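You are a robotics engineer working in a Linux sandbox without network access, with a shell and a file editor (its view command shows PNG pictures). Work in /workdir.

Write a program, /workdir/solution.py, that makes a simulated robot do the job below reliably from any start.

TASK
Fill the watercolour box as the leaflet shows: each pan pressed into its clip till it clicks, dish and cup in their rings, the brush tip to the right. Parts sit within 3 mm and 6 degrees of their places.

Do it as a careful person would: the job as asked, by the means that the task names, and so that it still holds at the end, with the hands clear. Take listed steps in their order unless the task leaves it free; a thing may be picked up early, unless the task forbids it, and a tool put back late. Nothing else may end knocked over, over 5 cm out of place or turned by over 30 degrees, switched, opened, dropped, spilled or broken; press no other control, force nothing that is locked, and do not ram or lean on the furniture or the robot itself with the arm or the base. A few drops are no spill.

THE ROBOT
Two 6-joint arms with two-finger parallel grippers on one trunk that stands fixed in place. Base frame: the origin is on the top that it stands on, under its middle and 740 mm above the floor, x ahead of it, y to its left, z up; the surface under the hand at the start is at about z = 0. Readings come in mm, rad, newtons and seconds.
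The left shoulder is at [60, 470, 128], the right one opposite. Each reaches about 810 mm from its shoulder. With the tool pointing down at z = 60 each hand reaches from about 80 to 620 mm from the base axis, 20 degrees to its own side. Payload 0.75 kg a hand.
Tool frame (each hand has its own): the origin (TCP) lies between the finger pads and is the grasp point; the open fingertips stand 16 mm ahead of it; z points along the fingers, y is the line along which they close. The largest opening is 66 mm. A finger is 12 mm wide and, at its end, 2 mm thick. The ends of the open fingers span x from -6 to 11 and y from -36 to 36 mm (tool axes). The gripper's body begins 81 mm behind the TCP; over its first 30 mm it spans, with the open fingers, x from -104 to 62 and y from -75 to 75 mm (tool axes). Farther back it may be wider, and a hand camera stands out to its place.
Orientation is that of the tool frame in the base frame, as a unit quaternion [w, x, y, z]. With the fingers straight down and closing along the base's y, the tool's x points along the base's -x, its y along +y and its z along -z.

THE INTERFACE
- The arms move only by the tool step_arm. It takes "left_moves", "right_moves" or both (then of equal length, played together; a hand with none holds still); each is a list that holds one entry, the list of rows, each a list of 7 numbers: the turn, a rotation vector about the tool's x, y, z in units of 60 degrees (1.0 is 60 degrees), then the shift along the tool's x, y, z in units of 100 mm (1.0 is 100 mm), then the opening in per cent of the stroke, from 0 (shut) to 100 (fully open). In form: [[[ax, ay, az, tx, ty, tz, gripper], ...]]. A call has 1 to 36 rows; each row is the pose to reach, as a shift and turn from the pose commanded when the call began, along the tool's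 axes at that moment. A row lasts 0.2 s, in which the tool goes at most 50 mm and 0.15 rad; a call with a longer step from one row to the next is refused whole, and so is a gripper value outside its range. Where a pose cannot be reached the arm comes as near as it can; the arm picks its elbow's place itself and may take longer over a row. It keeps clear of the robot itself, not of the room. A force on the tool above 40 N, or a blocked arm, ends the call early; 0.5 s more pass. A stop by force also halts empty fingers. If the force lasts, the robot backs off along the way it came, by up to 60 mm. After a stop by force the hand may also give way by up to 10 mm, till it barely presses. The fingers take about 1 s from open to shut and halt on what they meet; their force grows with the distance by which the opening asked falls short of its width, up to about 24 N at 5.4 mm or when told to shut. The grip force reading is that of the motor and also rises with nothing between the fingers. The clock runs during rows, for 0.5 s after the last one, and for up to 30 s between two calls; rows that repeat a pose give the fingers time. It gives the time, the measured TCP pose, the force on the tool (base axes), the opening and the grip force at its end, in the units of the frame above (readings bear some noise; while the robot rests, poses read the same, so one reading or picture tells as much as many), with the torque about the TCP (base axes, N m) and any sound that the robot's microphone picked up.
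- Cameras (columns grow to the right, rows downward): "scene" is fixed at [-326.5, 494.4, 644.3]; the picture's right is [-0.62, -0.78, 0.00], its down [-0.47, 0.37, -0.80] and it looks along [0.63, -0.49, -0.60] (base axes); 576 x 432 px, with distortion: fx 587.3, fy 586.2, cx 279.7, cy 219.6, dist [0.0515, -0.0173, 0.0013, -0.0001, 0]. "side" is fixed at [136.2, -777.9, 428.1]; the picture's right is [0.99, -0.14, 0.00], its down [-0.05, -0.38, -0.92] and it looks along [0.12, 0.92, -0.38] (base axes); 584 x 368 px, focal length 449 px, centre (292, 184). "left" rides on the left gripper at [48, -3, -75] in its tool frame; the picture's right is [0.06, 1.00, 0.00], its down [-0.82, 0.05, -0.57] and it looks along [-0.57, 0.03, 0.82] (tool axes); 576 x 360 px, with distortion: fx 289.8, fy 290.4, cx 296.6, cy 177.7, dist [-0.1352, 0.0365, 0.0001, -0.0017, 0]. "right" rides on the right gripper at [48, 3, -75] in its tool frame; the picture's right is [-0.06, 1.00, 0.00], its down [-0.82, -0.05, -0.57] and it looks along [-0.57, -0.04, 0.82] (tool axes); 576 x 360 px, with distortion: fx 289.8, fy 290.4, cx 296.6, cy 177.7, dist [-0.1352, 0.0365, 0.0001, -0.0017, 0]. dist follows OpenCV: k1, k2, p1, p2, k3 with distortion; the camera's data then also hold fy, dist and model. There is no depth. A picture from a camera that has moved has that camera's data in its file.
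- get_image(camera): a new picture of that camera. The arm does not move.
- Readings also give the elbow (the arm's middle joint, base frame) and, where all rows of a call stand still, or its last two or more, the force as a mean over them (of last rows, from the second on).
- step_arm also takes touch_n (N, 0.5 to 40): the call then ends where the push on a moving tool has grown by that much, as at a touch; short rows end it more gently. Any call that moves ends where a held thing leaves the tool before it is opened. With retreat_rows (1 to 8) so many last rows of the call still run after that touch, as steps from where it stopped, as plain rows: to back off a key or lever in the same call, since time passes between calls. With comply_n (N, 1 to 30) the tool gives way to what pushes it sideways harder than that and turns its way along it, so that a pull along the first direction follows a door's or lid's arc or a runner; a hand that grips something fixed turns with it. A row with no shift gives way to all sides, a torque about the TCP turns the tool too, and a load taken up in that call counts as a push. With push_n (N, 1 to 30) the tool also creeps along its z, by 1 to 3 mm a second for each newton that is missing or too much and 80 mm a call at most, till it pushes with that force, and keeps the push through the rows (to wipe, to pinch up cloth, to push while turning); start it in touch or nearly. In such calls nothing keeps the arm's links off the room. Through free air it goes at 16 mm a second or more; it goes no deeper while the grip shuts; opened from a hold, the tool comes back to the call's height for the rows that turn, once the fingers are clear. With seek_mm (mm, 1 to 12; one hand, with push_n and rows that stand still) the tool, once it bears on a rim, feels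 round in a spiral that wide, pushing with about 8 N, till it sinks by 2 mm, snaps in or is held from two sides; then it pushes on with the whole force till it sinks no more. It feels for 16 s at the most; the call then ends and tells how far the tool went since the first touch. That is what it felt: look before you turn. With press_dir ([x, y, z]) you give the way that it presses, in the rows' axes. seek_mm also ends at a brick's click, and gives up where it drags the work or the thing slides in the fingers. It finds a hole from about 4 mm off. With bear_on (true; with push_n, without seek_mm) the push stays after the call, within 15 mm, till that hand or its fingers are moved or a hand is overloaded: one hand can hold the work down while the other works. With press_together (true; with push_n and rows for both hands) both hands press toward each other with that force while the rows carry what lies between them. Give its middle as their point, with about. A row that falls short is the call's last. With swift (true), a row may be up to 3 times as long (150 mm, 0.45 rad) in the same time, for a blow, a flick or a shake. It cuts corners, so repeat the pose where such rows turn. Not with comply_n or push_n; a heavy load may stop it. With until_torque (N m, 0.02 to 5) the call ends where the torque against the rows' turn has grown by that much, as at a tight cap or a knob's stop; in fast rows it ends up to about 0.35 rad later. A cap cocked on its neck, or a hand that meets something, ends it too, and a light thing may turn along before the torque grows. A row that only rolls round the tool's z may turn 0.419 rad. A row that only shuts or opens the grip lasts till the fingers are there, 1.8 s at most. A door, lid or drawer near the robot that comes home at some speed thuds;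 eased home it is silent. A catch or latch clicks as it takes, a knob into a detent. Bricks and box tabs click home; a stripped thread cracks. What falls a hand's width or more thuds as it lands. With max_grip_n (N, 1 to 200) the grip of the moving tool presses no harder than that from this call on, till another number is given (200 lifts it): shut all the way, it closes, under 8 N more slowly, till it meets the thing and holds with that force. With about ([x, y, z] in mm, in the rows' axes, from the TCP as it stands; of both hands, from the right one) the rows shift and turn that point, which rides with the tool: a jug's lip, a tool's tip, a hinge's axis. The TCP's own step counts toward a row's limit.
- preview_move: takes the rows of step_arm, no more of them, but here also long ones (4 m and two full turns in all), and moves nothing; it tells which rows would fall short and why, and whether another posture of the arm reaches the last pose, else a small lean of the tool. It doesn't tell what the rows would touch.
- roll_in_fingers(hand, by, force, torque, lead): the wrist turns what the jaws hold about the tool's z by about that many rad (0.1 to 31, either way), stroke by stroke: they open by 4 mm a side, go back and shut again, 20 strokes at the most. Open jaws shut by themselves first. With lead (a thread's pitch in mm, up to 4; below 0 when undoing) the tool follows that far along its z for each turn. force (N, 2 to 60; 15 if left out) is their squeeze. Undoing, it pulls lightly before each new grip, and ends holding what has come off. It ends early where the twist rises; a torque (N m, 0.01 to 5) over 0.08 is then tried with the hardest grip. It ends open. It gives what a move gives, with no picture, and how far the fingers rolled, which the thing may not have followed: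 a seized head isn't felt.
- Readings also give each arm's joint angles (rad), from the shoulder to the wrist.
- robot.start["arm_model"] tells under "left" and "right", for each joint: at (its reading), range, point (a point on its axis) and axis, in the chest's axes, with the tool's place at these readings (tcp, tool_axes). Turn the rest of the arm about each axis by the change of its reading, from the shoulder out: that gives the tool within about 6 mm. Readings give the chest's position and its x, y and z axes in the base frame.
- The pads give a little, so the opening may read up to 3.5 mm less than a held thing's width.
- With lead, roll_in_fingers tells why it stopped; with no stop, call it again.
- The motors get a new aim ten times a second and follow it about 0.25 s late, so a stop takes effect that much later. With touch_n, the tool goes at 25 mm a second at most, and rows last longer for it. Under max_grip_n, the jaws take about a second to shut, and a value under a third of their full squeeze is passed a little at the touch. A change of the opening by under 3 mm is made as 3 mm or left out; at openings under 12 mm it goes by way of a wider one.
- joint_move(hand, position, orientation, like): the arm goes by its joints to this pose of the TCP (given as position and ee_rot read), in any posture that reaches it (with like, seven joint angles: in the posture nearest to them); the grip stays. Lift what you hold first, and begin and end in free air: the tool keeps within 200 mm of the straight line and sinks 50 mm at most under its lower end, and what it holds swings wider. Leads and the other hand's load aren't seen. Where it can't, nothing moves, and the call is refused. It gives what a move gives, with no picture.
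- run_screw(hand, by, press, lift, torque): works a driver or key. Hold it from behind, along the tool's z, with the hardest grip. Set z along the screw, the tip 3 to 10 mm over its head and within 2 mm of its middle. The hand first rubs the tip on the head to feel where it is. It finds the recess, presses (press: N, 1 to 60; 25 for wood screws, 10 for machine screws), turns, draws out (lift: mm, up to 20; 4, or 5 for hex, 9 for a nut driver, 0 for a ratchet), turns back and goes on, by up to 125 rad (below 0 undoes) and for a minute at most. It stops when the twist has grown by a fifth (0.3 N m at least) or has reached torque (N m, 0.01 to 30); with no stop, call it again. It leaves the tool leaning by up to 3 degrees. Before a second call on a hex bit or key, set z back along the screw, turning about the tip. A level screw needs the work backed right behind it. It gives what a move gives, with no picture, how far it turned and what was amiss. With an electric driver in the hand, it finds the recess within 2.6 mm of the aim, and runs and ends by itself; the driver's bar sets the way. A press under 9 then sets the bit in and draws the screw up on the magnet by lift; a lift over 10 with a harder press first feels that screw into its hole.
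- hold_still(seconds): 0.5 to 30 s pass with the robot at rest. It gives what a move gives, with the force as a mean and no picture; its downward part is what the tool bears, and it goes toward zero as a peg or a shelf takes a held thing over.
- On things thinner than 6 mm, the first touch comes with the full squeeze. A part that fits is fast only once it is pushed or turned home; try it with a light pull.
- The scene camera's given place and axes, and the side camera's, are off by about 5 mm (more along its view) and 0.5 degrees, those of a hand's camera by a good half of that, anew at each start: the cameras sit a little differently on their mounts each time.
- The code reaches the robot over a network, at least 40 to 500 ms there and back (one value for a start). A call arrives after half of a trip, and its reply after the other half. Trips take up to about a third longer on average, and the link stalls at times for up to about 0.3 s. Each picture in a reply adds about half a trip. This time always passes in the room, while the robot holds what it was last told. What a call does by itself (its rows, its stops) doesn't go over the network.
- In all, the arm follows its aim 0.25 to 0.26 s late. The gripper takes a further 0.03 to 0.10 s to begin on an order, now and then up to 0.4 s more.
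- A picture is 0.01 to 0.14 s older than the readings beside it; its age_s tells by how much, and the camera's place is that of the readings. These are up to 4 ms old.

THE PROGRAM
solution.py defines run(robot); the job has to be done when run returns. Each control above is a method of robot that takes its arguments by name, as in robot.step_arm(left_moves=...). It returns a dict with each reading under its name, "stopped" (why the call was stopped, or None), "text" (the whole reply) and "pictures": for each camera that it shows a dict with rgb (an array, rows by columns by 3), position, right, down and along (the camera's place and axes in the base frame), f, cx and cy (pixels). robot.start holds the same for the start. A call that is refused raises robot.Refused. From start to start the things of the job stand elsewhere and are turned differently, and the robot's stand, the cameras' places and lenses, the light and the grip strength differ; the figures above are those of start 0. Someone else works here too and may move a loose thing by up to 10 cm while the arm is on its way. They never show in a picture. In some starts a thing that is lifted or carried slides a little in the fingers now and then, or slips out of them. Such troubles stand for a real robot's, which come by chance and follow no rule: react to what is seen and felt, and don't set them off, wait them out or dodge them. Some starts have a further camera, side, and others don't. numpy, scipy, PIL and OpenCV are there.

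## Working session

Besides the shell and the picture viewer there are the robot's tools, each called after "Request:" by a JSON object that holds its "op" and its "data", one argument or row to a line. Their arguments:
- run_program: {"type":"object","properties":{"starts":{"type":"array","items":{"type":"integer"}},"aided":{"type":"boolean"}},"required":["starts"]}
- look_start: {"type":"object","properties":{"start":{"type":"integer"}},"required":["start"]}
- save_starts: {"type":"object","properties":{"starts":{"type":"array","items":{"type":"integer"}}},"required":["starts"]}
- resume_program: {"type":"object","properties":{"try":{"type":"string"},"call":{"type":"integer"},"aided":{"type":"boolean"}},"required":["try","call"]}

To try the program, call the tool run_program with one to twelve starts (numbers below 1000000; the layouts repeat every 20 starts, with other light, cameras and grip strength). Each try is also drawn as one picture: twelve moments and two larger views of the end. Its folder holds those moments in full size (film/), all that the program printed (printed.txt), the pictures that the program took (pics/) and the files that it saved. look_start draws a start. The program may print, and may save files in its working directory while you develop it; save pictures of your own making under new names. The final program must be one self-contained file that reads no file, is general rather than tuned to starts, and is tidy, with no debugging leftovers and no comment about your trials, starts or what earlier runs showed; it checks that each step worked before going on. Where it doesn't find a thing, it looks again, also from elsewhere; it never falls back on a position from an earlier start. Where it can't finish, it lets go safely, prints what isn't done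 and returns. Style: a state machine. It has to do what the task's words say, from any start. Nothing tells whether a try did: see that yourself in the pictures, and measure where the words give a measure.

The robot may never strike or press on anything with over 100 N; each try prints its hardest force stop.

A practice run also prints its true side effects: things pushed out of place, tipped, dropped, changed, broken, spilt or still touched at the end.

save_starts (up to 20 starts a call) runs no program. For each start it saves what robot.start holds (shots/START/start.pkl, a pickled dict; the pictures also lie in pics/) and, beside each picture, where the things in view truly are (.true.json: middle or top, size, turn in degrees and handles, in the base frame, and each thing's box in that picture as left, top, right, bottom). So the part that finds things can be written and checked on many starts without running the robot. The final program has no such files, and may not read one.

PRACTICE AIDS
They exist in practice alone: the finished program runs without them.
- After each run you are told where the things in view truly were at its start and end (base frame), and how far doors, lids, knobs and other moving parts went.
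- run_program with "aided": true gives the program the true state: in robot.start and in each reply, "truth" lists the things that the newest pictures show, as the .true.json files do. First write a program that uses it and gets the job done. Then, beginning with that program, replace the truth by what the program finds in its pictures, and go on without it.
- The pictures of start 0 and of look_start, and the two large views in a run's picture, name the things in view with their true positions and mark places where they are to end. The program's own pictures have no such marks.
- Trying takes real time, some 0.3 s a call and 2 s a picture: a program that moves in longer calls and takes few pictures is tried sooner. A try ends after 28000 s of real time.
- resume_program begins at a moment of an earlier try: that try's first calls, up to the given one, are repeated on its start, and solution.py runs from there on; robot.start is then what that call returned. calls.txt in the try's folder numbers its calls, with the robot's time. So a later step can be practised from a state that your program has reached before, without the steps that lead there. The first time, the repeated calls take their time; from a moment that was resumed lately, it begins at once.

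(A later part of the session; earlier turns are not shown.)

```bash
cd /workdir; cat src/c_arm.py
```

```text
# ---------------------------------------------------------------- the arms

class Trouble(Exception):
    """A step didn't work out."""


class OutOfReach(Trouble):
    """The robot didn't let the hand go as far as it was told."""


class Arm:
    """One arm: where its tip truly is, and how to get it there against friction and sag."""

    JOINTS = [0, 1, 3, 4, 5, 6]
    # How far the readings may be off: the tool's seat, joint zeros, joint flex, the arm's foot.
    DOUBT = np.r_[[0.7] * 3, [0.005] * 3, [0.025] * 6, [0.02] * 6, [3.0] * 3, [0.008] * 3]
    STIFFNESS = np.array([300.0, 300.0, 300.0, 45.0, 45.0, 45.0]) * 1000

    def __init__(self, robot, side):
        self.robot, self.side = robot, side
        start, model = robot.start, robot.start['arm_model'][side]
        chest = np.array(start['chest position'], float)
        self.zero = np.array(model['at'], float)[self.JOINTS]
        self.limits = np.array(model['range'], float)[self.JOINTS]
        self.pivots = np.array(model['point'], float)[self.JOINTS] + chest
        self.axes = unit(np.array(model['axis'], float)[self.JOINTS])
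        self.flange = pose(nearest_rotation(np.array(model['tool_axes'], float).T), model['tcp'] + chest)
        self.shoulder = self.pivots[0]
        self.errors = np.zeros(len(self.DOUBT))
        # For each joint: where it comes to rest off its command, by an offset, sag and friction.
        self.slack = np.c_[np.zeros(6), [0, 15, 10, 0, 0, 0], [5.5, 13, 10, 3.5, 4, 6]] / 1000
        self.slack_cov = np.array([np.diag([2e-3, 1e-2, 3e-3]) ** 2] * 6)
        self.q = self.home = np.array(start[side + '_joint angles'], float)[self.JOINTS]
        self.opening, self.clicked, self.knows_mount = FULL_OPENING, False, False
        self.take(start)
        self.command, self.goal, self.in_step = self.reading, self.tip, False
        self.read_mount = inv(self.reading) @ camera_pose(start['pictures'][side])
        self.mount = inv(TIP) @ self.read_mount
        self.find_fingers(start['pictures'][side])

    # kinematics

    def chain(self, q):
        """The TCP's pose at these joint angles, and each joint's twist in the base frame."""
        R, p, pivots, axes = np.eye(3), np.zeros(3), np.zeros((6, 3)), np.zeros((6, 3))
        for j in range(6):
            pivots[j], axes[j] = R @ self.pivots[j] + p, R @ self.axes[j]
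            R = R @ cv2.Rodrigues(self.axes[j] * (q[j] - self.zero[j]))[0]
            p = pivots[j] - R @ self.pivots[j]
        return pose(R, p) @ self.flange, np.r_[np.cross(pivots, axes).T, axes.T]

    def load(self, q):
        """How hard the weight of the hand pulls on each joint, about 1 at the most."""
        T, screws = self.chain(q)
        x, y, _ = place(T, (0, 0, -80))
        return -(screws[2] + screws[3] * y - screws[4] * x) / 500

    def true_chain(self, q):
        e = self.errors
        T, screws = self.chain(q + e[6:12] + e[12:18] * self.load(q))
        foot = shift(*self.shoulder) @ twist(e[18:]) @ shift(*-self.shoulder)
        return foot @ T @ TIP @ twist(e[:6]), screws

    def error_twists(self):
        """How the tip moves with each of the errors, as twists in the base frame."""
        T, screws = self.true_chain(self.q)
        return np.c_[adjoint(T), screws, screws * self.load(self.q), adjoint(shift(*self.shoulder))]

    def solve(self, goal, q=None, chain=None):
        """The joint angles that bring the tip to a pose, or None."""
        chain = chain or self.true_chain
        if q is None:
            q = self.home.copy()
            swing = wrap(heading(goal[:3, 3] - self.shoulder) - heading(chain(q)[0][:3, 3] - self.shoulder))
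            q[0] += swing * self.axes[0, 2]
            left = inv(chain(q)[0]) @ goal
            q[5] += (np.arctan2(left[1, 0] - left[0, 1], left[0, 0] + left[1, 1])
                     * (self.axes[5] @ self.flange[:3, 2]))
        scale = np.array([1, 1, 1, 200, 200, 200])
        for _ in range(25):
            T, screws = chain(q)
            miss = untwist(inv(T) @ goal) * scale
            if abs(miss).max() < 0.01:
                return np.r_[q[:5], wrap(q[5])]
            J = adjoint(inv(T)) @ screws * scale[:, None]
            step = np.linalg.solve(J.T @ J + np.eye(6), J.T @ miss)
            q = q + step / max(1, abs(step).max() / 0.35)
        return None

    def room(self, goal):
        """How far, in rad, the arm stays from its limits and from full stretch at a pose."""
        q = self.solve(goal)
        if q is None:
            return -1.0
        return min((q - self.limits[:, 0]).min(), (self.limits[:, 1] - q).min(), q[2] - 0.3, q[4] - 0.3)

    # readings

    def take(self, reply):
        self.reply = reply
        for sound in re.findall('snap|click|pop', str(reply.get('heard'))):
            self.clicked = sound != 'pop'
        self.width = float(reply[self.side + '_gripper_width'])
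        self.force = np.array(reply.get(self.side + '_mean force', reply[self.side + '_force']), float)
        self.q = np.array(reply[self.side + '_joint angles'], float)[self.JOINTS]
        self.read(pose(from_quaternion(reply[self.side + '_ee_rot']), reply[self.side + '_position']))

    def read(self, reading):
        self.reading = reading
        q = self.solve(reading, self.q, self.chain)
        self.q = self.q if q is None else q

    @property
    def tip(self):
        return self.true_chain(self.q)[0]

    def view_of(self, picture):
        view = View(picture, self.tip @ self.mount)
        view.mask = view.covering([place(self.tip, body) for body in gripper_shadow(self.width)], 2)
        return view

    def look(self):
        picture = self.robot.get_image(camera=self.side)['pictures'][self.side]
        self.picture = picture  #D
        self.read(camera_pose(picture) @ inv(self.read_mount))
        if not self.knows_mount and self.width > FULL_OPENING - 2:
            self.find_fingers(picture)
        return self.view_of(picture)

    def find_fingers(self, picture):
        """Finds how the camera sits on the hand from the outline of the open fingers."""
        view, edges = View(picture, inv(TIP) @ self.read_mount), finger_edges(self.width)
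        shifts = grid(around(7, 1), around(7, 1), around(7, 2), [0], [0], [0])
        start = sweep([view], lambda eye: edges, np.eye(4), shifts)
        found = fit(view, lambda eye: edges, np.eye(4), spread(3, 0.3), start=start)
        if found.score > 0.88:
            self.mount, self.knows_mount = inv(found.T) @ view.T, True

    # moving

    def resume(self):
        """Makes the pose that the robot counts its rows from a known one again."""
        angles = np.insert(self.q, 2, 0.0)
        goal = self.chain(self.commanded(self.q, np.zeros(6)))[0]
        self.take(self.robot.joint_move(hand=self.side, position=goal[:3, 3].tolist(),
                                        orientation=to_quaternion(goal), like=angles.tolist()))
        self.command, self.in_step = goal, not self.reply['stopped']

    def terms(self, q, way):
        return np.c_[np.ones(6), self.load(q), -way]

    def commanded(self, q, way):
        """The command under which joints that move that way come to rest at q."""
        return q - (self.slack * self.terms(q, way)).sum(1)

    def learn_slack(self, aimed, way, moved):
        for j, terms in enumerate(self.terms(aimed, way)):
            miss = self.q[j] - aimed[j]
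            if abs(moved[j]) > 0.015 and abs(way[j]) == 1 and abs(miss) < 0.04:
                cov = self.slack_cov[j] + np.eye(3) * 4e-4 ** 2
                gain = cov @ terms / (terms @ cov @ terms + 3e-3 ** 2)
                self.slack[j] += gain * miss
                self.slack_cov[j] = cov - np.outer(gain, terms @ cov)

    def play(self, commands):
        """Sends TCP poses as rows, in as many calls as they need."""
        poses, last = [], self.command
        for T in commands:
            step = untwist(inv(last) @ T)
            count = int(max(np.linalg.norm(step[:3]) / 46, np.linalg.norm(step[3:]) / 0.145)) + 1
            poses += [last @ twist(step * k / count) for k in range(1, count + 1)]
            last = T
        while poses:
            count = min(36, len(poses)) if len(poses) < 20 else min(20, len(poses) - 2)
            batch, poses = poses[:count], poses[count:]
            steps = [untwist(inv(self.command) @ T) for T in batch]
            rows = [[*(x[3:] / (60 * DEG)), *(x[:3] / 100), 100 * self.opening / FULL_OPENING] for x in steps]
            self.take(self.robot.step_arm(**{self.side + '_moves': [np.array(rows).tolist()]}))
            self.command = batch[-1]
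            if self.reply['stopped'] or 'out of reach' in self.reply['text']:
                self.command, self.in_step = self.reading, False
                if self.reply['stopped']:
                    raise Trouble(f'the {self.side} arm was stopped: {self.reply["stopped"]}')
                raise OutOfReach(f'the {self.side} arm had to keep clear of the robot')

    def path(self, goals, pace):
        """Joint angles and their ways along straight lines of the tip, about pace mm apart."""
        steps, q = [], self.q
        for goal in goals:
            first, last = q, self.solve(goal)
            if last is None or (last < self.limits[:, 0]).any() or (last > self.limits[:, 1]).any():
                return None
            origin = self.true_chain(first)[0]
            length = np.linalg.norm(goal[:3, 3] - origin[:3, 3])
            swing = max(np.linalg.norm(untwist(inv(origin) @ goal)[3:]), abs(last - first)[3:].max())
            count = int(max(length, swing * 280) / pace) + 1
            for share in np.arange(1, count + 1) / count:
                rough = first + (last - first) * share
                T = self.true_chain(rough)[0]
                T[:3, 3] = origin[:3, 3] + (goal[:3, 3] - origin[:3, 3]) * share
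                exact = self.solve(T, rough)
                exact = rough if exact is None or abs(exact - rough).max() > 1 else exact
                steps.append((exact, np.clip((exact - q) * count / 0.002, -1, 1)))
                q = exact
        return steps, last - first

    def move(self, *goals, pace=34.0, hold=0):
        self.goal, path = goals[-1], self.path(goals, pace)
        if path is None:
            raise OutOfReach(f'a pose is out of reach for the {self.side} arm')
        steps, moved = path
        commands = [self.chain(self.commanded(q, way))[0] for q, way in steps]
        self.play(commands + commands[-1:] * hold)
        self.learn_slack(*steps[-1], moved)

    def reach(self, goal, sideways, upward, pace=8.0, moves=3):
        """Moves to a pose, and corrects the miss that friction leaves until it is within these bounds."""
        for _ in range(moves):
            self.move(goal, pace=pace)
            miss = self.miss(goal)
            note('   reach', miss)  #D
            if np.hypot(*miss[:2]) < sideways and abs(miss[2]) < upward:
                return
        if np.linalg.norm(miss) > 5:
            raise Trouble(f'the {self.side} arm fell short')

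    def press(self, point, force):
        """Pushes down on a point that the hand touches, by winding up each soft joint for its share."""
        wind = force * self.true_chain(self.q)[1].T @ np.r_[-Z, np.cross(Z, point)] / self.STIFFNESS
        loose = self.commanded(self.q, np.clip(wind / 0.003, -1, 1))
        self.play([self.chain(loose + wind * share)[0] for share in (0.5, 1, 1, 1)])

    def miss(self, goal):
        return goal[:3, 3] - self.tip[:3, 3]

    def grip(self, opening):
        self.opening = opening
        self.play([self.command])

    def aimed(self, point, yaw, lean, distance):
        """The pose from which the camera has a point in the free upper half of its picture."""
        spot = self.mount[:3, 3] + distance * np.array([-np.sin(20 * DEG), 0, np.cos(20 * DEG)])
        return downward(point, yaw, lean) @ shift(*-spot)


class Calibration:
    """A Kalman filter for the errors of both arms and for the place of the box."""

    def __init__(self, arms):
        self.arms = arms
        self.box = shift(250, -40, 0)
        self.cov = np.diag(np.r_[Arm.DOUBT, Arm.DOUBT, 100, 100, 0.3] ** 2)
        self.level = np.eye(6)[:, [0, 1, 5]]

    def columns(self, arm):
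        return np.arange(len(Arm.DOUBT)) + len(Arm.DOUBT) * self.arms.index(arm)

    def loosen(self, mm, degrees):
        self.cov[-3:, -3:] += np.diag([mm, mm, degrees * DEG]) ** 2

    def expect(self, arm, box):
        """How the box's seen pose depends on the unknowns, and how far off it may be."""
        H = np.zeros((6, len(self.cov)))
        H[:, self.columns(arm)] = -adjoint(inv(box)) @ arm.error_twists()
        H[:, -3:] = self.level
        to_box = adjoint(inv(box) @ arm.tip)
        return H, H @ self.cov @ H.T + to_box @ spread(0.5, 0.15) @ to_box.T

    def measure(self, arm, view, box, start):
        S = self.expect(arm, box)[1]
        outline = fit(view, rim_edges, box, S, (14, 10, 6, 4), start=start)
        return fit(view, box_edges, box, S, (4, 3, 2, 2), start=outline.T)

    def track(self, arm, view):
        """The box in a view, searched for around its expected place."""
        values, vectors = np.linalg.eigh(self.expect(arm, self.box)[1])
        random = np.random.default_rng(0).normal(size=(1500, 6)) * np.sqrt(values) @ vectors.T
        starts = self.box, sweep([view], box_edges, self.box, random, 2.5)
        return max((self.measure(arm, view, self.box, T) for T in starts), key=lambda f: f.count)

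    def search(self, arm, view):
        """The box anywhere in a view; its expected place is moved there if it is found."""
        tries = [(T, self.measure(arm, view, T, T)) for T in box_guesses(view, self.box[:3, 3])]
        guess, found = max(tries, key=lambda item: item[1].count)
        if self.sure(found):
            self.box = guess
        return guess, found

    @staticmethod
    def sure(found):
        return found.score > 0.42 and found.count > 130

    def update(self, arm, found):
        H, S = self.expect(arm, self.box)
        seen = untwist(inv(self.box) @ found.T)
        gain = self.cov @ H.T @ np.linalg.inv(S)
        change = gain @ seen
        self.cov = self.cov - gain @ (S - found.cov) @ gain.T
        self.cov += np.diag(np.r_[Arm.DOUBT, Arm.DOUBT, 20, 20, 0.03] ** 2) * (seen[3:] @ seen[3:]) / 4
        for each in self.arms:
            each.errors = each.errors + change[self.columns(each)]
        self.box = self.box @ twist(self.level @ change[-3:])
```

```bash
cd /workdir; cat src/e_plan.py
```

```text
# ---------------------------------------------------------------- the table

def hand_points(opening):
    """Points on the outside of the hand, in the tip's frame, and the room that each needs."""
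    points = [(x, side * y, -back, 0.6 + 0.05 * back)
              for back in (0, 4, 9, 16, 25, 36, 50, 70) for side in (1, -1)
              for x in (-5 - 0.35 * back, 0, 5 + 0.2 * back)
              for y in (opening / 2 + 0.05 * back, opening / 2 + 2 + 0.43 * back)]
    return np.r_[points, grid(np.linspace(-107, 59, 9), around(75, 25), [-97], [7]),
                 grid((-107, -24, 59), (-75, 0, 75), [-135], [7]), grid([62], around(24, 12), [-79], [7]),
                 grid((-55, 55), (-55, 55), (-180, -240), [7])]


def distances(points, solids):
    """From each point to the nearest of the boxes, given as pose and half size; below 0 inside."""
    frames, halves = (np.array(each, float) for each in zip(*solids))
    outside = abs((points - frames[:, None, :3, 3]) @ frames[:, :3, :3]) - halves[:, None]
    return (np.linalg.norm(np.maximum(outside, 0), axis=2) + np.minimum(outside.max(2), 0)).min(0)


def raised(T, height):
    """The tip's pose drawn back upward, in the plane between the fingers."""
    up = unit(Z - T[2, 1] * T[:3, 1])
    return shift(*up * height) @ T


def at_least(T, z):
    return shift(0, 0, max(0.0, z - T[2, 3])) @ T


class Table:
    """What is known to stand on the table."""

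    def __init__(self, calibration):
        self.calibration = calibration
        self.board = self.leaflet = None
        self.loose, self.seated, self.views = [], {}, []
        self.shunned = []
        self.robot_parts = [(shift(0, 0, 0), (48, 48, 45)), (shift(0, 0, 0), (28, 28, 800))]
        for arm in calibration.arms:
            self.robot_parts += [(shift(*arm.shoulder[:2], 0), half) for half in ((90, 90, 20), (68, 68, 150))]

    @property
    def box(self):
        return self.calibration.box

    def seated_hulls(self, box):
        return [place(box @ HOMES[name][1], thing.kind.hull) for name, thing in self.seated.items()]

    def find_board_and_leaflet(self):
        """The board lies under the box, and the leaflet stands behind the board."""
        def locate(model, T, reach):
            for xs, ys, yaws in 2 * [(around(reach, 3), [0], around(10, 1)), ([0], around(120, 4), [0])] + [
                    (around(4, 1), around(4, 2), around(1, 0.25))]:
                T = sweep(self.views, model, T, grid(xs, ys, [0], [0], [0], np.multiply(yaws, DEG)), 2.0)
                reach = 12
            return T

        self.board = locate(board_edges, shift(*self.box[:2, 3], 0), 60)
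        self.leaflet = locate(leaflet_edges, self.board @ shift(BOARD_HALF[0] + 70, 0, 0), 54)

    def in_box(self, point):
        return (abs(place(inv(self.box), point)[:2]) < BOX_HALF).all()

    def on_board(self, points, inset=0.0):
        return (abs(place(inv(self.board), points)[..., :2]) < BOARD_HALF - inset).all()

    def ground(self, point):
        """The height of what carries a thing at that point."""
        if self.in_box(point):
            x, y, _ = place(inv(self.box), point)
            return RAIL if x > ROWS[1] - 20 and y > COLUMNS[-1] - 16 else FLOOR
        return BOARD_TOP if self.on_board(point) else 0.0

    def uneven(self, kind, point):
        """Whether there is a step or another thing for a thing at that point to lean on."""
        reach = max(kind.half[:2]) + 5
        others = [thing for thing in self.loose if not thing.is_at(point)]
        return (self.in_box(point)
                or any(self.ground(spot) != self.ground(point) for spot in circle(point, reach, 0, 12).points)
                or any(distances(point, [(thing.T, thing.kind.half)]) < reach - 4 for thing in others))

    def open_to_search(self, point, inside):
        x, y, _ = place(inv(self.leaflet), point)
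        taken = [place(self.box, HOMES[name][1][:3, 3]) for name in self.seated]
        return (all(np.hypot(*(spot - point)[:2]) > 7 for spot in taken) and (inside or not self.in_box(point))
                and (x < -5 or abs(y) > LEAFLET_HALF[0] + 5) and distances(point, self.robot_parts) > 0
                and -60 < point[0] < 620 and abs(point[1]) < 620)

    def floors(self):
        floors = [(shift(0, 0, -50), (2000, 2000, 50))]
        return floors if self.board is None else floors + [(self.board, (*BOARD_HALF, BOARD_TOP))]

    def obstacles(self, but=None):
        solids = self.robot_parts + [(self.box, (*BOX_HALF, RIM))]
        solids += [(self.box @ shift(x, y, 22), (8, 3, 7)) for x, y in HOLDERS]
        solids += [(thing.T, thing.kind.half) for thing in self.loose if thing is not but]
        solids += [(self.box @ HOMES[name][1], thing.kind.half) for name, thing in self.seated.items()]
        if self.leaflet is not None:
            face = self.leaflet @ turn(Y, LEAFLET_LEAN) @ shift(22, 0, LEAFLET_HALF[1])
            solids.append((face, (27, *LEAFLET_HALF + 10)))
        return solids

    def ease(self, arm, T, opening, but):
        """How easily a hand gets to a pose: 1 at best, and below 0 where it can't."""
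        if any((abs(untwist(inv(bad) @ T)) < [25, 25, 35, 0.2, 0.2, 0.2]).all() for bad in self.shunned):
            return -1.0
        points, solids = hand_points(opening), self.floors() + self.obstacles(but)
        placed, clear = place(T, points[:, :3]), []
        for slack in (1.5, 5.0):
            clear.append(all((distances(placed + slack * way, solids) > points[:, 3]).all()
                             for way in (X, -X, Y, -Y)))
            if not clear[0]:
                return -1.0
        return min(1.0 if clear[1] else 0.6, (arm.room(T) - 0.05) / 0.25)

    def route(self, arm, goal, held=None):
        """Poses that lead up, over and down to a goal: the lowest way that leaves room."""
        points = np.r_[hand_points(max(arm.width, arm.opening)), np.zeros((0, 4)) if held is None else
                       np.c_[held, np.zeros(len(held))]]
        solids, best = self.floors() + self.obstacles(), (-np.inf, None)
        for height, inward in product((50, 70, 100, 150, 220), (False, True)):
            ends = [at_least(T, height) for T in (arm.tip, goal)]
            middle = [shift(np.clip(T[0, 3], 190, 270) - T[0, 3], 0, 0) @ T for T in ends if inward]
            poses = [ends[0], *middle, ends[1], goal]
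            path = arm.path(poses[:-1], 45)
            if path is None:
                continue
            tips = [arm.true_chain(q)[0] for q, _ in path[0]]
            room = min((distances(place(T, points[:, :3]), solids) - points[:, 3]).min()
                       for T in tips if T[2, 3] > height - 1)
            if room > 12:
                return poses
            if room > best[0] + 2:
                best = room, poses
        note('   tight route', best[0])  #D
        if best[0] < -3:
            arm.goal = goal
            raise OutOfReach('no free way leads there')
        return best[1]


# ---------------------------------------------------------------- planning grips

# pick: the tip's pose at the thing; hold: the thing's pose in the tip's frame; width: how wide it
# is there; opening: how far the fingers open for it; goal: its pose in the box, or else on the board.
Plan = namedtuple('Plan', 'pick hold width opening goal into_box')
LEANS = np.array([-20, -10, -28, 0, 10, 20]) * DEG
STEEPEST = (-35 * DEG, 45 * DEG)


def openings(kind, grasp):
    """How wide a thing is in a grasp, and the openings for it, the roomier first."""
    width = 2 * abs(grasp[:3, 1]) @ kind.half
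    return [(width, min(width + gap, FULL_OPENING)) for gap in (15, 8) if width + 8 < FULL_OPENING]


def points_down(T):
    return T[2, 2] < -0.65 and abs(T[2, 1]) < 0.65


def plan_into_box(table, arm, thing, home):
    """The easiest grip in which a thing can be both picked up and put in its place, or None."""
    def easiest(poses, grasp, opening, near):
        tips = [(T, T @ grasp) for T in poses]
        rated = [(table.ease(arm, tip, opening, thing), between(tip[:3, 0], near[:3, 0]), T)
                 for T, tip in tips if points_down(tip)]
        ease, _, T = max(rated, key=lambda item: item[0] - 0.03 * item[1], default=(-1.0, 0, None))
        return ease, T

    kind, best = thing.kind, (0.0, None)
    ways = (90 * DEG,) if kind is not BRUSH else (0.0, np.pi)
    for (rank, depth), lean, way in product(enumerate(kind.depths), LEANS, ways):
        grasp = downward((0, 0, depth + 5 * abs(np.sin(lean))), way, lean)
        for narrow, (width, opening) in enumerate(openings(kind, grasp)):
            liking = 2.0 - abs(lean - LEANS[0]) - 0.25 * rank - 0.3 * narrow
            if liking + 1 <= best[0]:
                continue
            put, goal = easiest([table.box @ home @ spin for spin in kind.spins], grasp, width + 8, arm.tip)
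            if put < 0:
                continue
            pick, T = easiest([thing.T @ spin for spin in kind.spins], grasp, opening, goal @ grasp)
            if pick >= 0 and liking + min(pick, put) > best[0]:
                plan = Plan(T @ grasp, inv(grasp), width, opening, inv(table.box) @ goal, True)
                best = liking + min(pick, put), plan
    return best[1]


def free_spots(table, near, but):
    """The places on the board with nothing around them, the nearest first."""
    spots = place(table.board, grid(around(105, 21), around(315, 21), [BOARD_TOP]))
    spots = spots[distances(spots, table.obstacles(but)) > 42]
    return spots[np.argsort(np.linalg.norm(spots - near, axis=1))]


def set_down_pose(table, arm, thing, hold, lean, opening):
    """Where on the board a held thing can be let go with the tool at that lean, or None."""
    hull = place(hold, thing.kind.hull)
    for spot in free_spots(table, thing.middle, thing)[:60:3]:
        tips = []
        for yaw in around(165, 30) * DEG:
            T = downward(spot, yaw, lean)
            T = shift(0, 0, BOARD_TOP + 0.5 - place(T, hull)[:, 2].min()) @ T
            outline = place(T, hull)
            if table.on_board(outline, 10) and distances(outline, table.obstacles(thing)).min() > 15:
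                tips.append((table.ease(arm, T, opening, thing), T))
        ease, T = max(tips, key=lambda item: item[0], default=(-1.0, None))
        if ease > 0.5:
            return T @ hold
    return None


def righting_lean(roll, inverted):
    """For a grip rolled that far off a thing's top: the lean to let go at, and the tilt then left."""
    rolled = roll - np.sign(roll) * np.pi / 2 * inverted
    lean = np.clip(rolled, *STEEPEST)
    return lean, abs(rolled - lean)


def plan_set_down(table, arm, thing):
    """A grip that sets a thing down upright in a free place, or on its side if it is upside down."""
    kind, options = thing.kind, []
    for way, roll in product(around(135, 90) + 45, np.arange(-180, 180, 5) * DEG):
        grasp = downward((0, 0, 0), way * DEG, roll) @ shift(0, 0, kind.beyond)
        lean, tilt = righting_lean(roll, thing.T[2, 2] < -0.5)
        for spin, (narrow, (width, opening)) in product(kind.spins, enumerate(openings(kind, grasp))):
            pick = thing.T @ spin @ grasp
            if tilt < 21 * DEG and points_down(pick):
                cost = 4 * tilt + 2 * abs(pick[2, 1]) + 0.4 * abs(pick[2, 0] + 0.1) + 0.3 * narrow - width / 100
                options.append((cost, pick, inv(grasp), width, opening, lean))
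    for _, pick, hold, width, opening, lean in sorted(options, key=lambda option: option[0]):
        if table.ease(arm, pick, opening, thing) >= 0:
            goal = set_down_pose(table, arm, thing, hold, lean, opening)
            if goal is not None:
                return Plan(pick, hold, width, opening, goal, False)
    return None
```

```bash
cd /workdir; cat src/f_job.py
```

```text
# ---------------------------------------------------------------- the job

# Views of the box for calibration: the point aimed at, yaw, lean and distance, for the left arm.
CALIBRATION_VIEWS = [((0, 100), -90, 25, 300), ((0, 30), -90, 15, 200), ((0, 60), -160, 0, 200),
                     ((0, 50), 0, 0, 190), ((0, 60), 45, -20, 220), ((0, 40), 90, -20, 170),
                     ((20, -10), 90, -25, 150)]
# Points aimed at to look over an arm's side of the table; the later ones only while something is missing.
SURVEY = [(x, 240) for x in (90, 195, 300, 405)]
SURVEY_FURTHER = [(x, y) for y, xs in ((90, (450, 350, 250, 150)), (350, (150, 250, 350, 450)),
                                       (-80, (430, 130))) for x in xs]
HOVER, CLOSE = 30.0, 8.5
IN_HAND = spread(np.array([1.0, 0.6, 0.8]), np.array([1.5, 2.5, 1.5]))
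PRESSES = (16, 22, 28, 33, 38)
TRIES = 20


class Job:
    """The state machine: each state is a method that returns the next one."""

    def __init__(self, robot):
        self.robot = robot
        self.arms = [Arm(robot, 'left'), Arm(robot, 'right')]
        self.calibration = Calibration(self.arms)
        self.table = Table(self.calibration)
        self.arm, self.parked, self.calibrated = self.arms[0], set(), set()
        self.box_known = False
        self.tries, self.passed_over, self.second_round = Counter(), [], False
        self.name = self.thing = self.plan = None
        self.gripped = self.hold = self.box_seen = None
        self.pressed_on_top = False

    def run(self):
        state, troubles = self.prepare, 0
        while state is not None:
            note('==', state.__name__, self.name)  #D
            try:
                state = state()
            except (Trouble, self.robot.Refused, np.linalg.LinAlgError) as trouble:
                print(f'{self.name or "preparing"}: {trouble}')
                note('TROUBLE', trouble)  #D
                if isinstance(trouble, OutOfReach) or state == self.grip:
                    self.table.shunned.append(self.arm.goal)
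                troubles += 1
                state = self.recover if troubles < 30 else self.give_up if troubles < 33 else None
        undone = [name for name in HOMES if name not in self.table.seated]
        print('Not done: ' + ', '.join(undone) if undone else 'The box is filled.')

    # helpers

    @property
    def side(self):
        return 1 if self.arm is self.arms[0] else -1

    @property
    def handy_arms(self):
        """Both arms, first that on the side where the thing in turn belongs."""
        return self.arms if HOMES[self.name][0] is PAN else self.arms[::-1]

    def travel(self, goal):
        held = None if self.hold is None else place(self.hold, self.thing.kind.hull)
        self.parked.discard(self.arm)
        self.arm.move(*self.table.route(self.arm, goal, held))

    def park(self):
        if self.arm not in self.parked:
            self.arm.opening = FULL_OPENING
            self.travel(downward((250, 420 * self.side, 200)))
            self.parked.add(self.arm)

    def use(self, arm):
        if arm is not self.arm:
            self.park()
            self.arm = arm

    def look_at(self, point, distance, yaws=(0, -45, -90, 45, 90), leans=(-10, 8, -22, 22)):
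        """A view of a point on the table from the first of these sides that the hand can take."""
        if self.hold is None:
            self.arm.opening = FULL_OPENING
        for yaw, lean in product(yaws, leans):
            T = self.arm.aimed((*point[:2], FLOOR), yaw * self.side * DEG, lean * DEG, distance)
            if self.table.ease(self.arm, T, FULL_OPENING, None) > 0.1:
                self.travel(T)
                return self.arm.look()
        return None

    def notice(self, view, expected=(), inside=False):
        """Takes the things that a view shows into the list of loose things."""
        if view is None:
            return []
        kinds = [kind for name, (kind, _) in HOMES.items() if name not in self.table.seated]
        found = find_things(view, self.table, kinds, expected, inside)
        for thing in found:  #D
            note('   saw', thing.kind.name, tw(thing.T), round(thing.score, 2), thing.paint)  #D
        self.table.loose = sifted(self.table.loose + found)
        return found

    def candidates(self, kinds):
        return [thing for thing in self.table.loose
                if thing.kind in kinds and not any(thing.is_at(spot) for spot in self.passed_over)]

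    def identify(self, name):
        """The loose thing of that name, or else a pan whose paint doesn't show."""
        things = self.candidates([HOMES[name][0]])
        painted = [thing for thing in things if thing.paint is not None]
        if painted:
            pans = painted + [thing for thing in self.table.seated.values() if thing.kind is PAN]
            index = name_colours([pan.paint for pan in pans]).get(name, len(pans))
            if index < len(painted):
                return painted[index]
        return max((thing for thing in things if thing.paint is None), key=lambda t: t.quality, default=None)

    def missing(self, kinds):
        """Whether the thing in turn is still to be found; at the outset, any of these kinds."""
        wanted = sum(kind in kinds for name, (kind, _) in HOMES.items() if name not in self.table.seated)
        return self.identify(self.name) is None if self.name else wanted > len(self.candidates(kinds))

    def holding(self):
        return self.plan.width - 5 < self.arm.width < self.plan.width + 3

    def see_held(self, view):
        """Measures how the thing sits in the fingers; it may have slid since it was gripped."""
        edges, expected = self.thing.kind.on_white, self.arm.tip @ self.gripped
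        axes = pose(self.gripped[:3, :3])
        found = fit(view, edges, expected, turned(IN_HAND, axes))
        if found.score < 0.8:
            slides = grid(around(9, 1), [0], around(9, 1.5), [0], around(30, 6) * DEG, [0]) @ adjoint(axes)
            slid = fit(view, edges, sweep([view], edges, expected, slides), turned(4 * IN_HAND, axes))
            if slid.score > found.score + 0.15:
                found, self.gripped = slid, inv(self.arm.tip) @ slid.T
        note('   held', tw(inv(self.arm.tip) @ found.T @ inv(self.plan.hold)), round(found.score, 2), found.count)  #D
        if not self.holding() or found.score < 0.4:
            raise Trouble('it is not in the fingers as it was gripped')
        self.hold = inv(self.arm.tip) @ found.T

    def see_box(self, view, reach, more=()):
        """Measures the box's pose in this view, near where it was seen last; says if it is there."""
        box = self.box_seen
        bodies = self.table.seated_hulls(box) + [thing.hull for thing in self.table.loose] + list(more)
        mask = view.covering(bodies, 4)
        cov = spread(reach / 3, 0.1 + reach / 10)
        shifts = grid(around(reach, 0.75), around(reach, 0.75), [0], [0], [0], around(reach, 2) * DEG / 4)
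        starts = box, sweep([view], box_edges, box, shifts, mask=mask)
        found = max((fit(view, box_edges, box, cov, (4, 3, 2, 2), mask, T) for T in starts), key=merit)
        note('   box', tw(inv(box) @ found.T), round(found.score, 2), found.count)  #D
        if found.score < 0.4 or found.count < 40:
            return False
        self.box_seen = found.T
        return True

    def tip_for(self, *offset):
        """The tip's pose that has the held thing that far from its place, in the box's axes."""
        return self.box_seen @ shift(*offset) @ self.plan.goal @ inv(self.hold)

    def off_goal(self):
        """Where the held thing is from its goal, in the box's axes."""
        return place(inv(self.box_seen) @ self.arm.tip, self.hold[:3, 3]) - self.plan.goal[:3, 3]

    def at_home(self, view, name):
        """Whether a view shows that thing in its place."""
        kind, home = HOMES[name]
        others = [place(self.box_seen @ HOMES[other][1], thing.kind.hull)
                  for other, thing in self.table.seated.items() if other != name]
        found = fit(view, kind.on_white, self.box_seen @ home, spread(1.5, 3), mask=view.covering(others, 1))
        off = untwist(inv(self.box_seen @ home) @ found.T)
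        note('   home', name, tw(twist(off)), round(found.score, 2), found.count)  #D
        return found.score > 0.4 and np.linalg.norm(off[:3]) < 2.7 and np.linalg.norm(off[3:]) < 5 * DEG

    def press_until_click(self, point):
        """Presses harder and harder; it ends early if the hand sinks further than a clip would let it."""
        lowest = self.arm.tip[2, 3] - 3.5
        for force in PRESSES:
            if not self.arm.clicked and self.arm.tip[2, 3] > lowest:
                self.arm.press(point, force)
                note('   press', force, self.arm.tip[:3, 3], self.arm.force)  #D

    def lower_and_let_go(self):
        """Lowers the held thing onto what is under it, lets go and draws back."""
        arm, solids = self.arm, self.table.floors() + self.table.obstacles()
        hull = place(arm.tip @ self.hold, self.thing.kind.hull)
        gap = next(gap for gap in np.arange(0, 900, 0.5) if distances(hull - gap * Z, solids).min() < 0.8)
        low = shift(0, 0, -gap) @ arm.tip
        arm.move(raised(low, 8), pace=10)
        arm.move(low, pace=2, hold=1)
        self.hold = None
        arm.grip(self.plan.opening)
        arm.move(raised(arm.tip, HOVER), pace=10)

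    # states

    def prepare(self):
        for arm in self.arms:
            if not arm.in_step:
                arm.resume()
        return self.choose

    def find_box(self):
        """Finds the box from above, wherever it is."""
        for x, y, yaw in ((250, 20, -70), (300, -40, -100), (200, 60, -30), (250, 120, -70), (330, 60, 0)):
            view = self.look_at((x, y * self.side - 40), 340, (yaw,), (12, 0, 24))
            if view is not None:
                if self.box_known:
                    self.calibration.loosen(30, 15)
                _, found = self.calibration.search(self.arm, view)
                note('   search', tw(found.T), found.score, found.count)  #D
                if self.calibration.sure(found):
                    self.calibration.update(self.arm, found)
                    self.box_known = True
                    return self.choose if self.hold is None else self.carry
        print('The box is not to be seen.')
        return self.give_up

    def calibrate(self):
        """Learns the arm's errors from views of the box."""
        self.use(next(arm for arm in reversed(self.arms) if arm not in self.calibrated))
        if not self.box_known:
            return self.find_box
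        views = []
        first = [((0, 20), -70, 12, 340)] if self.calibrated else []
        for (x, y), yaw, lean, distance in first + CALIBRATION_VIEWS:
            view = self.look_at(place(self.table.box, (x, y * self.side, 0)), distance, (yaw,), (lean,))
            found = view and self.calibration.track(self.arm, view)
            note('   cal', found and (found.score, found.count))  #D
            if found and self.calibration.sure(found):
                self.calibration.update(self.arm, found)
                view.T = self.arm.tip @ self.arm.mount
                views.append(view)
        if len(views) < 4:
            self.box_known = False
            raise Trouble('the box showed in too few views')
        self.calibrated.add(self.arm)
        self.table.views += views[2:]
        return self.survey

    def survey(self):
        """Looks over the arm's side of the table, and further while something is missing."""
        kinds = [PAN] if self.side > 0 else [DISH, CUP, BRUSH]
        views = [self.look_at((x, y * self.side), 275) for x, y in SURVEY]
        views = [view for view in views if view is not None]
        if self.name is None or self.table.board is None:
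            self.table.views += views
            self.table.find_board_and_leaflet()
            note('   board', tw(self.table.board), 'leaflet', tw(self.table.leaflet), 'box', tw(self.table.box))  #D
        self.table.loose = [thing for thing in self.table.loose if thing.kind not in kinds]
        for view in views:
            self.notice(view)
        middle = self.table.box[:2, 3]
        further = [(middle + (x, 0), 200) for x in (-45, 35)] if self.name else []
        for point, distance in further + [((x, y * self.side), 240) for x, y in SURVEY_FURTHER]:
            if self.missing(kinds):
                self.notice(self.look_at(point, distance), inside=distance < 240)
        return self.choose

    def choose(self):
        """Takes the next thing in the leaflet's order."""
        if len(self.calibrated) < len(self.arms):
            return self.calibrate
        todo = [name for name in HOMES if name not in self.table.seated and self.tries[name] < TRIES]
        if not todo:
            return self.inspect
        self.name = todo[0]
        self.thing = thing = self.identify(self.name)
        self.tries[self.name] += 1 if thing else TRIES // 5
        if thing is None:
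            self.use(self.handy_arms[0])
            return self.survey
        plain = (thing.kind is not BRUSH and thing.known and thing.T[2, 2] > 0.99
                 and not self.table.uneven(thing.kind, thing.middle))
        return self.plan_grip if plain or thing.side_views is not None else self.examine

    def examine(self):
        """Takes a slanting look at a thing whose height or top a view from above leaves in doubt."""
        self.use(self.handy_arms[0])
        doubted = self.thing
        across = doubted.T[:3, 2 if abs(doubted.T[2, 2]) < 0.7 else 1]
        yaws = heading(-across) / DEG * self.side + np.array([0, 180, 40, -40, 140, -140])
        view = self.look_at(doubted.middle, 175, yaws, (15, 5))
        doubted.side_views = []
        if view is not None:
            self.table.loose.remove(doubted)
            for thing in self.notice(view, [doubted], self.table.in_box(doubted.middle)):
                thing.side_views = [view] if thing.is_at(doubted.middle) else None
        return self.choose

    def plan_grip(self):
        """Plans the way into the box; failing that, a way to lay the thing down more handily."""
        thing, home = self.thing, HOMES[self.name][1]
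        for arm in self.handy_arms:
            self.plan = (thing.known and plan_into_box(self.table, arm, thing, home)
                         or plan_set_down(self.table, arm, thing))
            if self.plan is not None:
                note('   plan', arm.side, tw(thing.T), 'pick', self.plan.pick[:3, 2], 'hold', tw(self.plan.hold), self.plan.opening, tw(self.plan.goal), self.plan.into_box)  #D
                self.use(arm)
                return self.approach
        if not self.table.shunned:
            print(f'{self.name}: there is no way to grip it where it lies')
            self.passed_over.append(thing.middle)
        self.table.shunned = []
        return self.choose

    def approach(self):
        """Hovers over the thing and measures it again; it may have been moved."""
        planned, plan = self.thing, self.plan
        self.arm.opening = plan.opening
        self.travel(raised(plan.pick, HOVER))
        self.table.loose.remove(planned)
        view = self.arm.look()
        for thing in self.notice(view, [planned], self.table.in_box(planned.middle)):
            if thing.kind is planned.kind and thing.is_at(planned.middle) and thing in self.table.loose:
                thing.paint = planned.paint if thing.paint is None else thing.paint
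                thing.side_views = planned.side_views
                if thing.side_views:
                    thing.T = triangulated(self.table, thing, [view, *thing.side_views])
                    note('   tri', tw(thing.T))  #D
                picks = [thing.T @ spin @ inv(plan.hold) for spin in thing.kind.spins]
                pick = min(picks, key=lambda T: np.linalg.norm(untwist(inv(plan.pick) @ T)[3:]))
                change = untwist(inv(plan.pick) @ pick)
                note('   hover', tw(twist(change)))  #D
                if (np.linalg.norm(change[:3]) < 10 and np.linalg.norm(change[3:]) < 14 * DEG
                        and (not plan.into_box or self.identify(self.name) is thing)
                        and self.table.ease(self.arm, pick, plan.opening, thing) >= 0):
                    self.thing, self.plan = thing, plan._replace(pick=pick)
                    return self.grip
        return self.choose

    def grip(self):
        arm, plan = self.arm, self.plan
        arm.reach(raised(plan.pick, 12), 3.0, 4.0, pace=10, moves=2)
        arm.reach(plan.pick, 2.0, 1.2, pace=6, moves=6)
        hold = inv(arm.tip) @ plan.pick @ plan.hold
        arm.grip(0)
        note('   grip', arm.width, arm.force)  #D
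        self.table.loose.remove(self.thing)
        if not self.holding():
            raise Trouble('the fingers closed wrongly on it')
        self.gripped = self.hold = pose(plan.hold[:3, :3], hold[:3, 3] * [1, 0, 1])
        arm.move(raised(arm.tip, 16), pace=8)
        return self.carry if plan.into_box else self.set_down

    def set_down(self):
        """Puts the held thing on the board, and looks how it has come to lie."""
        self.travel(raised(self.plan.goal @ inv(self.plan.hold), HOVER))
        if not self.holding():
            raise Trouble('it has left the fingers')
        self.lower_and_let_go()
        self.notice(self.look_at(self.plan.goal[:3, 3], 190))
        return self.choose

    def carry(self):
        """Brings the held thing over its place and measures both."""
        self.box_seen = self.table.box
        self.travel(self.tip_for(0, 0, HOVER))
        view = self.arm.look()
        self.see_held(view)
        if not self.see_box(view, 6, [place(self.arm.tip @ self.hold, self.thing.kind.hull)]):
            self.tries[self.name] += 2
            return self.find_box if self.tries[self.name] < TRIES else self.give_up
        return self.insert

    def insert(self):
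        """Lowers the thing into its place, and tries again where it lands on an edge."""
        arm, aim = self.arm, np.zeros(2)
        for _ in range(5):
            arm.reach(self.tip_for(0, 0, CLOSE), 1.5, 2.5, pace=10, moves=2)
            view = arm.look()
            self.see_held(view)
            self.see_box(view, 2, [place(arm.tip @ self.hold, self.thing.kind.hull)])
            note('   off', self.off_goal())  #D
            if np.hypot(*self.off_goal()[:2]) > 1.0:
                arm.reach(self.tip_for(0, 0, CLOSE - 1.5), 1.0, 2.5, moves=4)
            arm.move(self.tip_for(*aim, -0.5), pace=2, hold=1)
            arm.press(place(arm.tip, self.hold[:3, 3]), 6)
            off = self.off_goal()
            note('   down', off, arm.force)  #D
            if off[2] < 2.6 and np.hypot(*off[:2]) < 2.7:
                return self.press if self.thing.kind is PAN else self.release
            aim = np.clip(aim - 0.5 * off[:2], -1.5, 1.5)
        raise Trouble('it does not go into its place')

    def press(self):
        """Presses the pan down while it is still gripped."""
        self.press_until_click(place(self.arm.tip, self.hold[:3, 3]))
        return self.release

    def release(self):
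        """Lets go; a pan is kept pressed meanwhile, or the fingers would pull it out of its clip."""
        self.arm.press(place(self.arm.tip, self.hold[:3, 3]), 9 if self.thing.kind is PAN else 0)
        self.hold, self.pressed_on_top = None, False
        self.arm.grip(self.plan.width + 8)
        return self.check

    def check(self):
        """Draws back and checks that the thing has stayed in its place."""
        arm = self.arm
        arm.move(raised(arm.tip, 20), pace=10)
        arm.grip(self.plan.opening)
        view = arm.look()
        home = self.box_seen @ self.plan.goal
        self.see_box(view, 2, [place(home, self.thing.kind.hull)])
        x, y, _ = self.box_seen[:3, 3]
        self.calibration.box = shift(x, y, self.table.box[2, 3]) @ turn(Z, heading(self.box_seen[:3, 0]))
        in_place, fast = self.at_home(view, self.name), arm.clicked or self.thing.kind is not PAN
        if in_place and not fast and not self.pressed_on_top:
            return self.press_on_top
        arm.clicked = False
        if in_place and fast:
            self.table.seated[self.name] = self.thing
        else:
            print(f'{self.name}: it is not seated yet')
            self.notice(view, [Thing(self.thing.kind, home)], True)
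        return self.choose

    def press_on_top(self):
        """Presses with the fingertips on a pan that lies in its clip but hasn't clicked."""
        arm, home = self.arm, self.box_seen @ self.plan.goal
        axes, top = (home @ inv(self.plan.hold))[:3, :3], place(home, PAINT * Z)
        tip = pose(axes, top + 5 * np.sign(axes[2, 0]) * axes[:, 0])
        self.pressed_on_top = True
        arm.grip(14)
        arm.reach(raised(tip, 7), 1.5, 2.5)
        arm.move(tip, pace=2, hold=1)
        self.press_until_click(top)
        return self.check

    def recover(self):
        """Backs off upward; a thing that is still held is then put down on the board."""
        arm = self.arm
        if self.hold is None or not self.holding():
            self.hold = None
            arm.grip(min(FULL_OPENING, max(arm.opening, arm.width + 8)))
        arm.play([shift(0, 0, rise) @ arm.command for rise in (10, 25, 45)])
        arm.resume()
        arm.clicked = False
        if self.hold is None:
            if self.thing is not None and self.thing not in self.table.loose:
                self.notice(self.look_at(arm.tip[:3, 3], 200), inside=True)
            return self.prepare
        self.thing.T = arm.tip @ self.hold
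        roll = -np.arctan2(self.hold[0, 2], -self.hold[2, 2])
        goal = set_down_pose(self.table, arm, self.thing, self.hold, righting_lean(roll, False)[0], self.plan.opening)
        if goal is None:
            self.lower_and_let_go()
            return self.recover
        self.plan = self.plan._replace(goal=goal, hold=self.hold, into_box=False)
        return self.set_down

    def inspect(self):
        """Looks at the things that no clip holds; what has left its place is fetched again."""
        doubted = [name for name, thing in self.table.seated.items() if thing.kind is not PAN]
        for yaw in (-70, -110, 0):
            view = doubted and self.look_at(place(self.table.box, (-10, -30, 0)), 190, (yaw,))
            self.box_seen = self.table.box
            if view and self.see_box(view, 6):
                doubted = [name for name in doubted if not self.at_home(view, name)]
        for name in doubted:
            print(f'{name}: it has left its place')
            del self.table.seated[name]
            self.tries[name] += TRIES // 4
        if len(self.table.seated) < len(HOMES) and not (doubted or self.second_round):
            self.tries, self.passed_over, self.second_round = Counter(), [], True
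            return self.choose
        return self.choose if doubted else self.finish

    def give_up(self):
        if self.hold is not None:
            self.lower_and_let_go()
        return self.finish

    def finish(self):
        self.park()
        return None


def run(robot):
    Job(robot).run()
```

```bash
cd /workdir; ls runs; cat tmp/ed.py; cat tmp/lib.py; cat tmp/dbg.sh; cat tmp/d4.py; cat tmp/d5.py; cat tmp/show.py; cat tmp/show2.py; cat dev/fake.py; ls shots | wc -l; du -sh runs; df -h /workdir | tail -1
```

```text
002_start11
003_start11
004_start0
004_start12
004_start4
004_start5
005_start11
006_start13
007_start0
008_start0
012_start0
013_start14
013_start4
013_start6
014_start13
014_start15
014_start17
014_start18
014_start4
014_start5
014_start6
014_start8
def sub(f,a,b,n=1):
    f='/workdir/src/'+f; s=open(f).read(); assert s.count(a)>=1,(f,a); assert n==0 or s.count(a)==1,('many',f,a); open(f,'w').write(s.replace(a,b))
def between(f,a,b,new):
    f='/workdir/src/'+f; s=open(f).read(); i=s.index(a); k=s.index(b,i+1) if b else len(s); open(f,'w').write(s[:i]+new+s[k:])
A,B,C,D,E,F='a_core.py','b_models.py','c_arm.py','d_things.py','e_plan.py','f_job.py'
import sys,pickle,time,json; sys.path[:0]=['dev','tmp','src']
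exec(compile(''.join(open(f'src/{f}.py').read() for f in("a_core","b_models","d_things","c_arm","e_plan","f_job")),'all','exec'))
from mont import mont
np.set_printoptions(suppress=True,linewidth=200,precision=2)
def note(*a): pass
def tw(T): return (untwist(T)*[1,1,1,57.3,57.3,57.3]).round(2)
class Rb: pass
def load(run,ncal=8):
    """calibrates on the first pictures of each arm, returns all views"""
    st,log=pickle.load(open(f'runs/{run}/log.pkl','rb')); r=Rb(); r.start=st
    arms={s:Arm(r,s) for s in('left','right')}; C=Calibration(list(arms.values())); seen={'left':0,'right':0}; first=True; V=[]; truth=[]
    for ps in(0,1):
      for i,(n,kw,rep) in enumerate(log):
        if isinstance(rep,tuple) or n=='preview_move': continue
        for t in rep.get('truth') or []:
            if not any(t['centre']==o['centre'] for o in truth): truth.append(t)
        if n!='get_image':
            for a in arms.values(): a.take(rep)
        elif kw['camera'] in arms:
            a=arms[kw['camera']]; r.get_image=lambda camera:rep
            if ps==0:
                if seen[a.side]>=ncal: continue
                v=a.look(); seen[a.side]+=1; f=C.search(a,v)[1] if first else C.track(a,v); first=False
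                if C.sure(f): C.update(a,f)
            else:
                v=a.look(); v.i=i+1; v.side=a.side; v.tip=a.tip; v.raw=a.picture['rgb']; v.width=a.width; V.append(v)
    return C,arms,V,truth
def draw(v,items,crop=None,s=1):
    x0,y0,x1,y1=crop or (0,0,576,360); im=cv2.resize(np.ascontiguousarray(v.raw[y0:y1,x0:x1,::-1]),None,fx=s,fy=s,interpolation=cv2.INTER_CUBIC)
    for model,T in items:
        for u in v.project(place(T,model(place(inv(T),v.eye)).points)):
            x,y=np.rint((u-[x0,y0]+.5)*s-.5).astype(int)
            if 0<=x<im.shape[1]-1 and 0<=y<im.shape[0]-1: im[y:y+1+(s>2),x:x+1+(s>2)]=(255,0,255)
    return im
#!/bin/bash
# dbg.sh run from to : compact log
awk -v a=$2 -v b=$3 '{n=substr($1,2)+0; if(n>=a&&n<=b) print}' runs/$1/dbg.txt | grep -vE "${4:-reach|text:|saw pan.*\]$}" | sed -E 's/ t=[0-9.]+\]/]/; s/ +/ /g; s/\[ /[/g' | cut -c1-190
exec(open('tmp/lib.py').read())
run=sys.argv[1]; want=[int(a) for a in sys.argv[2:]]
C,arms,V,truth=load(run); tb=Table(C); tb.views=[v for v in V if v.i<=62][2:]
tb.find_board_and_leaflet()
print([v.i for v in V if v.i<70])
for t in truth[:16]: print(t['name'],t['centre'],t['yaw'],t['tilt'])
for v in V:
    if v.i not in want: continue
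    t=time.time(); F=find_things(v,tb,[PAN,DISH,CUP,BRUSH]); print('--',v.i,v.side,round(time.time()-t,2),len(patches(v)))
    for f in F: print('  ',f.kind.name,f.middle,f.T[:3,2],round(heading(f.T[:3,0])/DEG),round(f.score,2),round(f.quality*1000,2),round(float(right_way_up(v,f.kind,f.T)),2),f.paint)
exec(open('tmp/lib.py').read())
def setup(run):
    C,arms,V,truth=load(run); tb=Table(C); tb.views=[v for v in V if v.i<=56][2:]
    tb.find_board_and_leaflet(); return C,arms,{v.i:v for v in V},truth,tb
def pr(v,f): print('  ',v.i,f and (f.kind.name,f.middle,f.T[:3,2],round(heading(f.T[:3,0])/DEG),round(f.score,2),round(f.quality*1000,2),round(float(right_way_up(v,f.kind,f.T)),2),f.paint))
if __name__=='__main__':
  C,arms,V,truth,tb=setup('013_start4')
  t=[f for f in find_things(V[93],tb,[PAN]) if f.T[2,2]<0.5][0]; t.quality=0
  for i in(90,93,95,98,101,103): pr(V[i],found_again(V[i],tb,t))
  print(tw(triangulated(tb,t,[V[95],V[93]])))
  t=[f for f in find_things(V[48],tb,[PAN]) if f.T[2,2]<0.5][0]; t.quality=0
  for i in(57,59): pr(V[i],found_again(V[i],tb,t))
  print(tw(triangulated(tb,t,[V[59],V[57]])))
import sys,pickle,cv2,numpy as np
sys.path.insert(0,'tmp'); from mont import mont
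run=sys.argv[1]; st,log=pickle.load(open(f'runs/{run}/log.pkl','rb')); ims=[]
for a in sys.argv[3:]:
    n,kw,r=log[int(a)-1]; assert n=='get_image',(a,n)
    im=np.ascontiguousarray(r['pictures'][kw['camera']]['rgb'][:,:,::-1]); cv2.putText(im,a,(5,20),0,0.7,(0,255,255),2); ims.append(im)
while len(ims)%3 and len(ims)>3: ims.append(ims[0]*0)
cv2.imwrite(sys.argv[2],np.vstack([np.hstack(ims[i:i+3]) for i in range(0,len(ims),3)]))
import sys,pickle,cv2,numpy as np
sys.path.insert(0,'tmp'); from mont import mont
# show2 out cols scale x0,y0,x1,y1 run:call...
x0,y0,x1,y1=map(int,sys.argv[4].split(',')); ims=[]; L={}
for a in sys.argv[5:]:
    if ':' in a: run,a=a.split(':')
    if run not in L: L[run]=pickle.load(open(f'runs/{run}/log.pkl','rb'))[1]
    n,kw,r=L[run][int(a)-1]; assert n=='get_image',(a,n)
    im=np.ascontiguousarray(r['pictures'][kw['camera']]['rgb'][y0:y1,x0:x1,::-1]); im=cv2.resize(im,None,fx=float(sys.argv[3]),fy=float(sys.argv[3]),interpolation=cv2.INTER_CUBIC); cv2.putText(im,run[-7:]+':'+a,(5,20),0,0.6,(0,255,255),2); ims.append(im)
mont(ims,int(sys.argv[2]),1.0,sys.argv[1])
import pickle,numpy as np
class Replay:
    class Refused(Exception): pass
    class End(BaseException): pass
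    def __init__(s,run):
        s.start,s.log=pickle.load(open(f'runs/{run}/log.pkl','rb')); s.i=0
    def __getattr__(s,name):
        def call(**kw):
            if s.i>=len(s.log): raise s.End('end of log')
            n,k,r=s.log[s.i]; s.i+=1
            if n!=name: raise s.End(f'diverged at {s.i}: {name} vs {n}')
            if isinstance(r,tuple): raise s.Refused(r[1])
            return r
        return call
80
2.4G	runs
/dev/vda        252G  5.9G   76G   8% /
```

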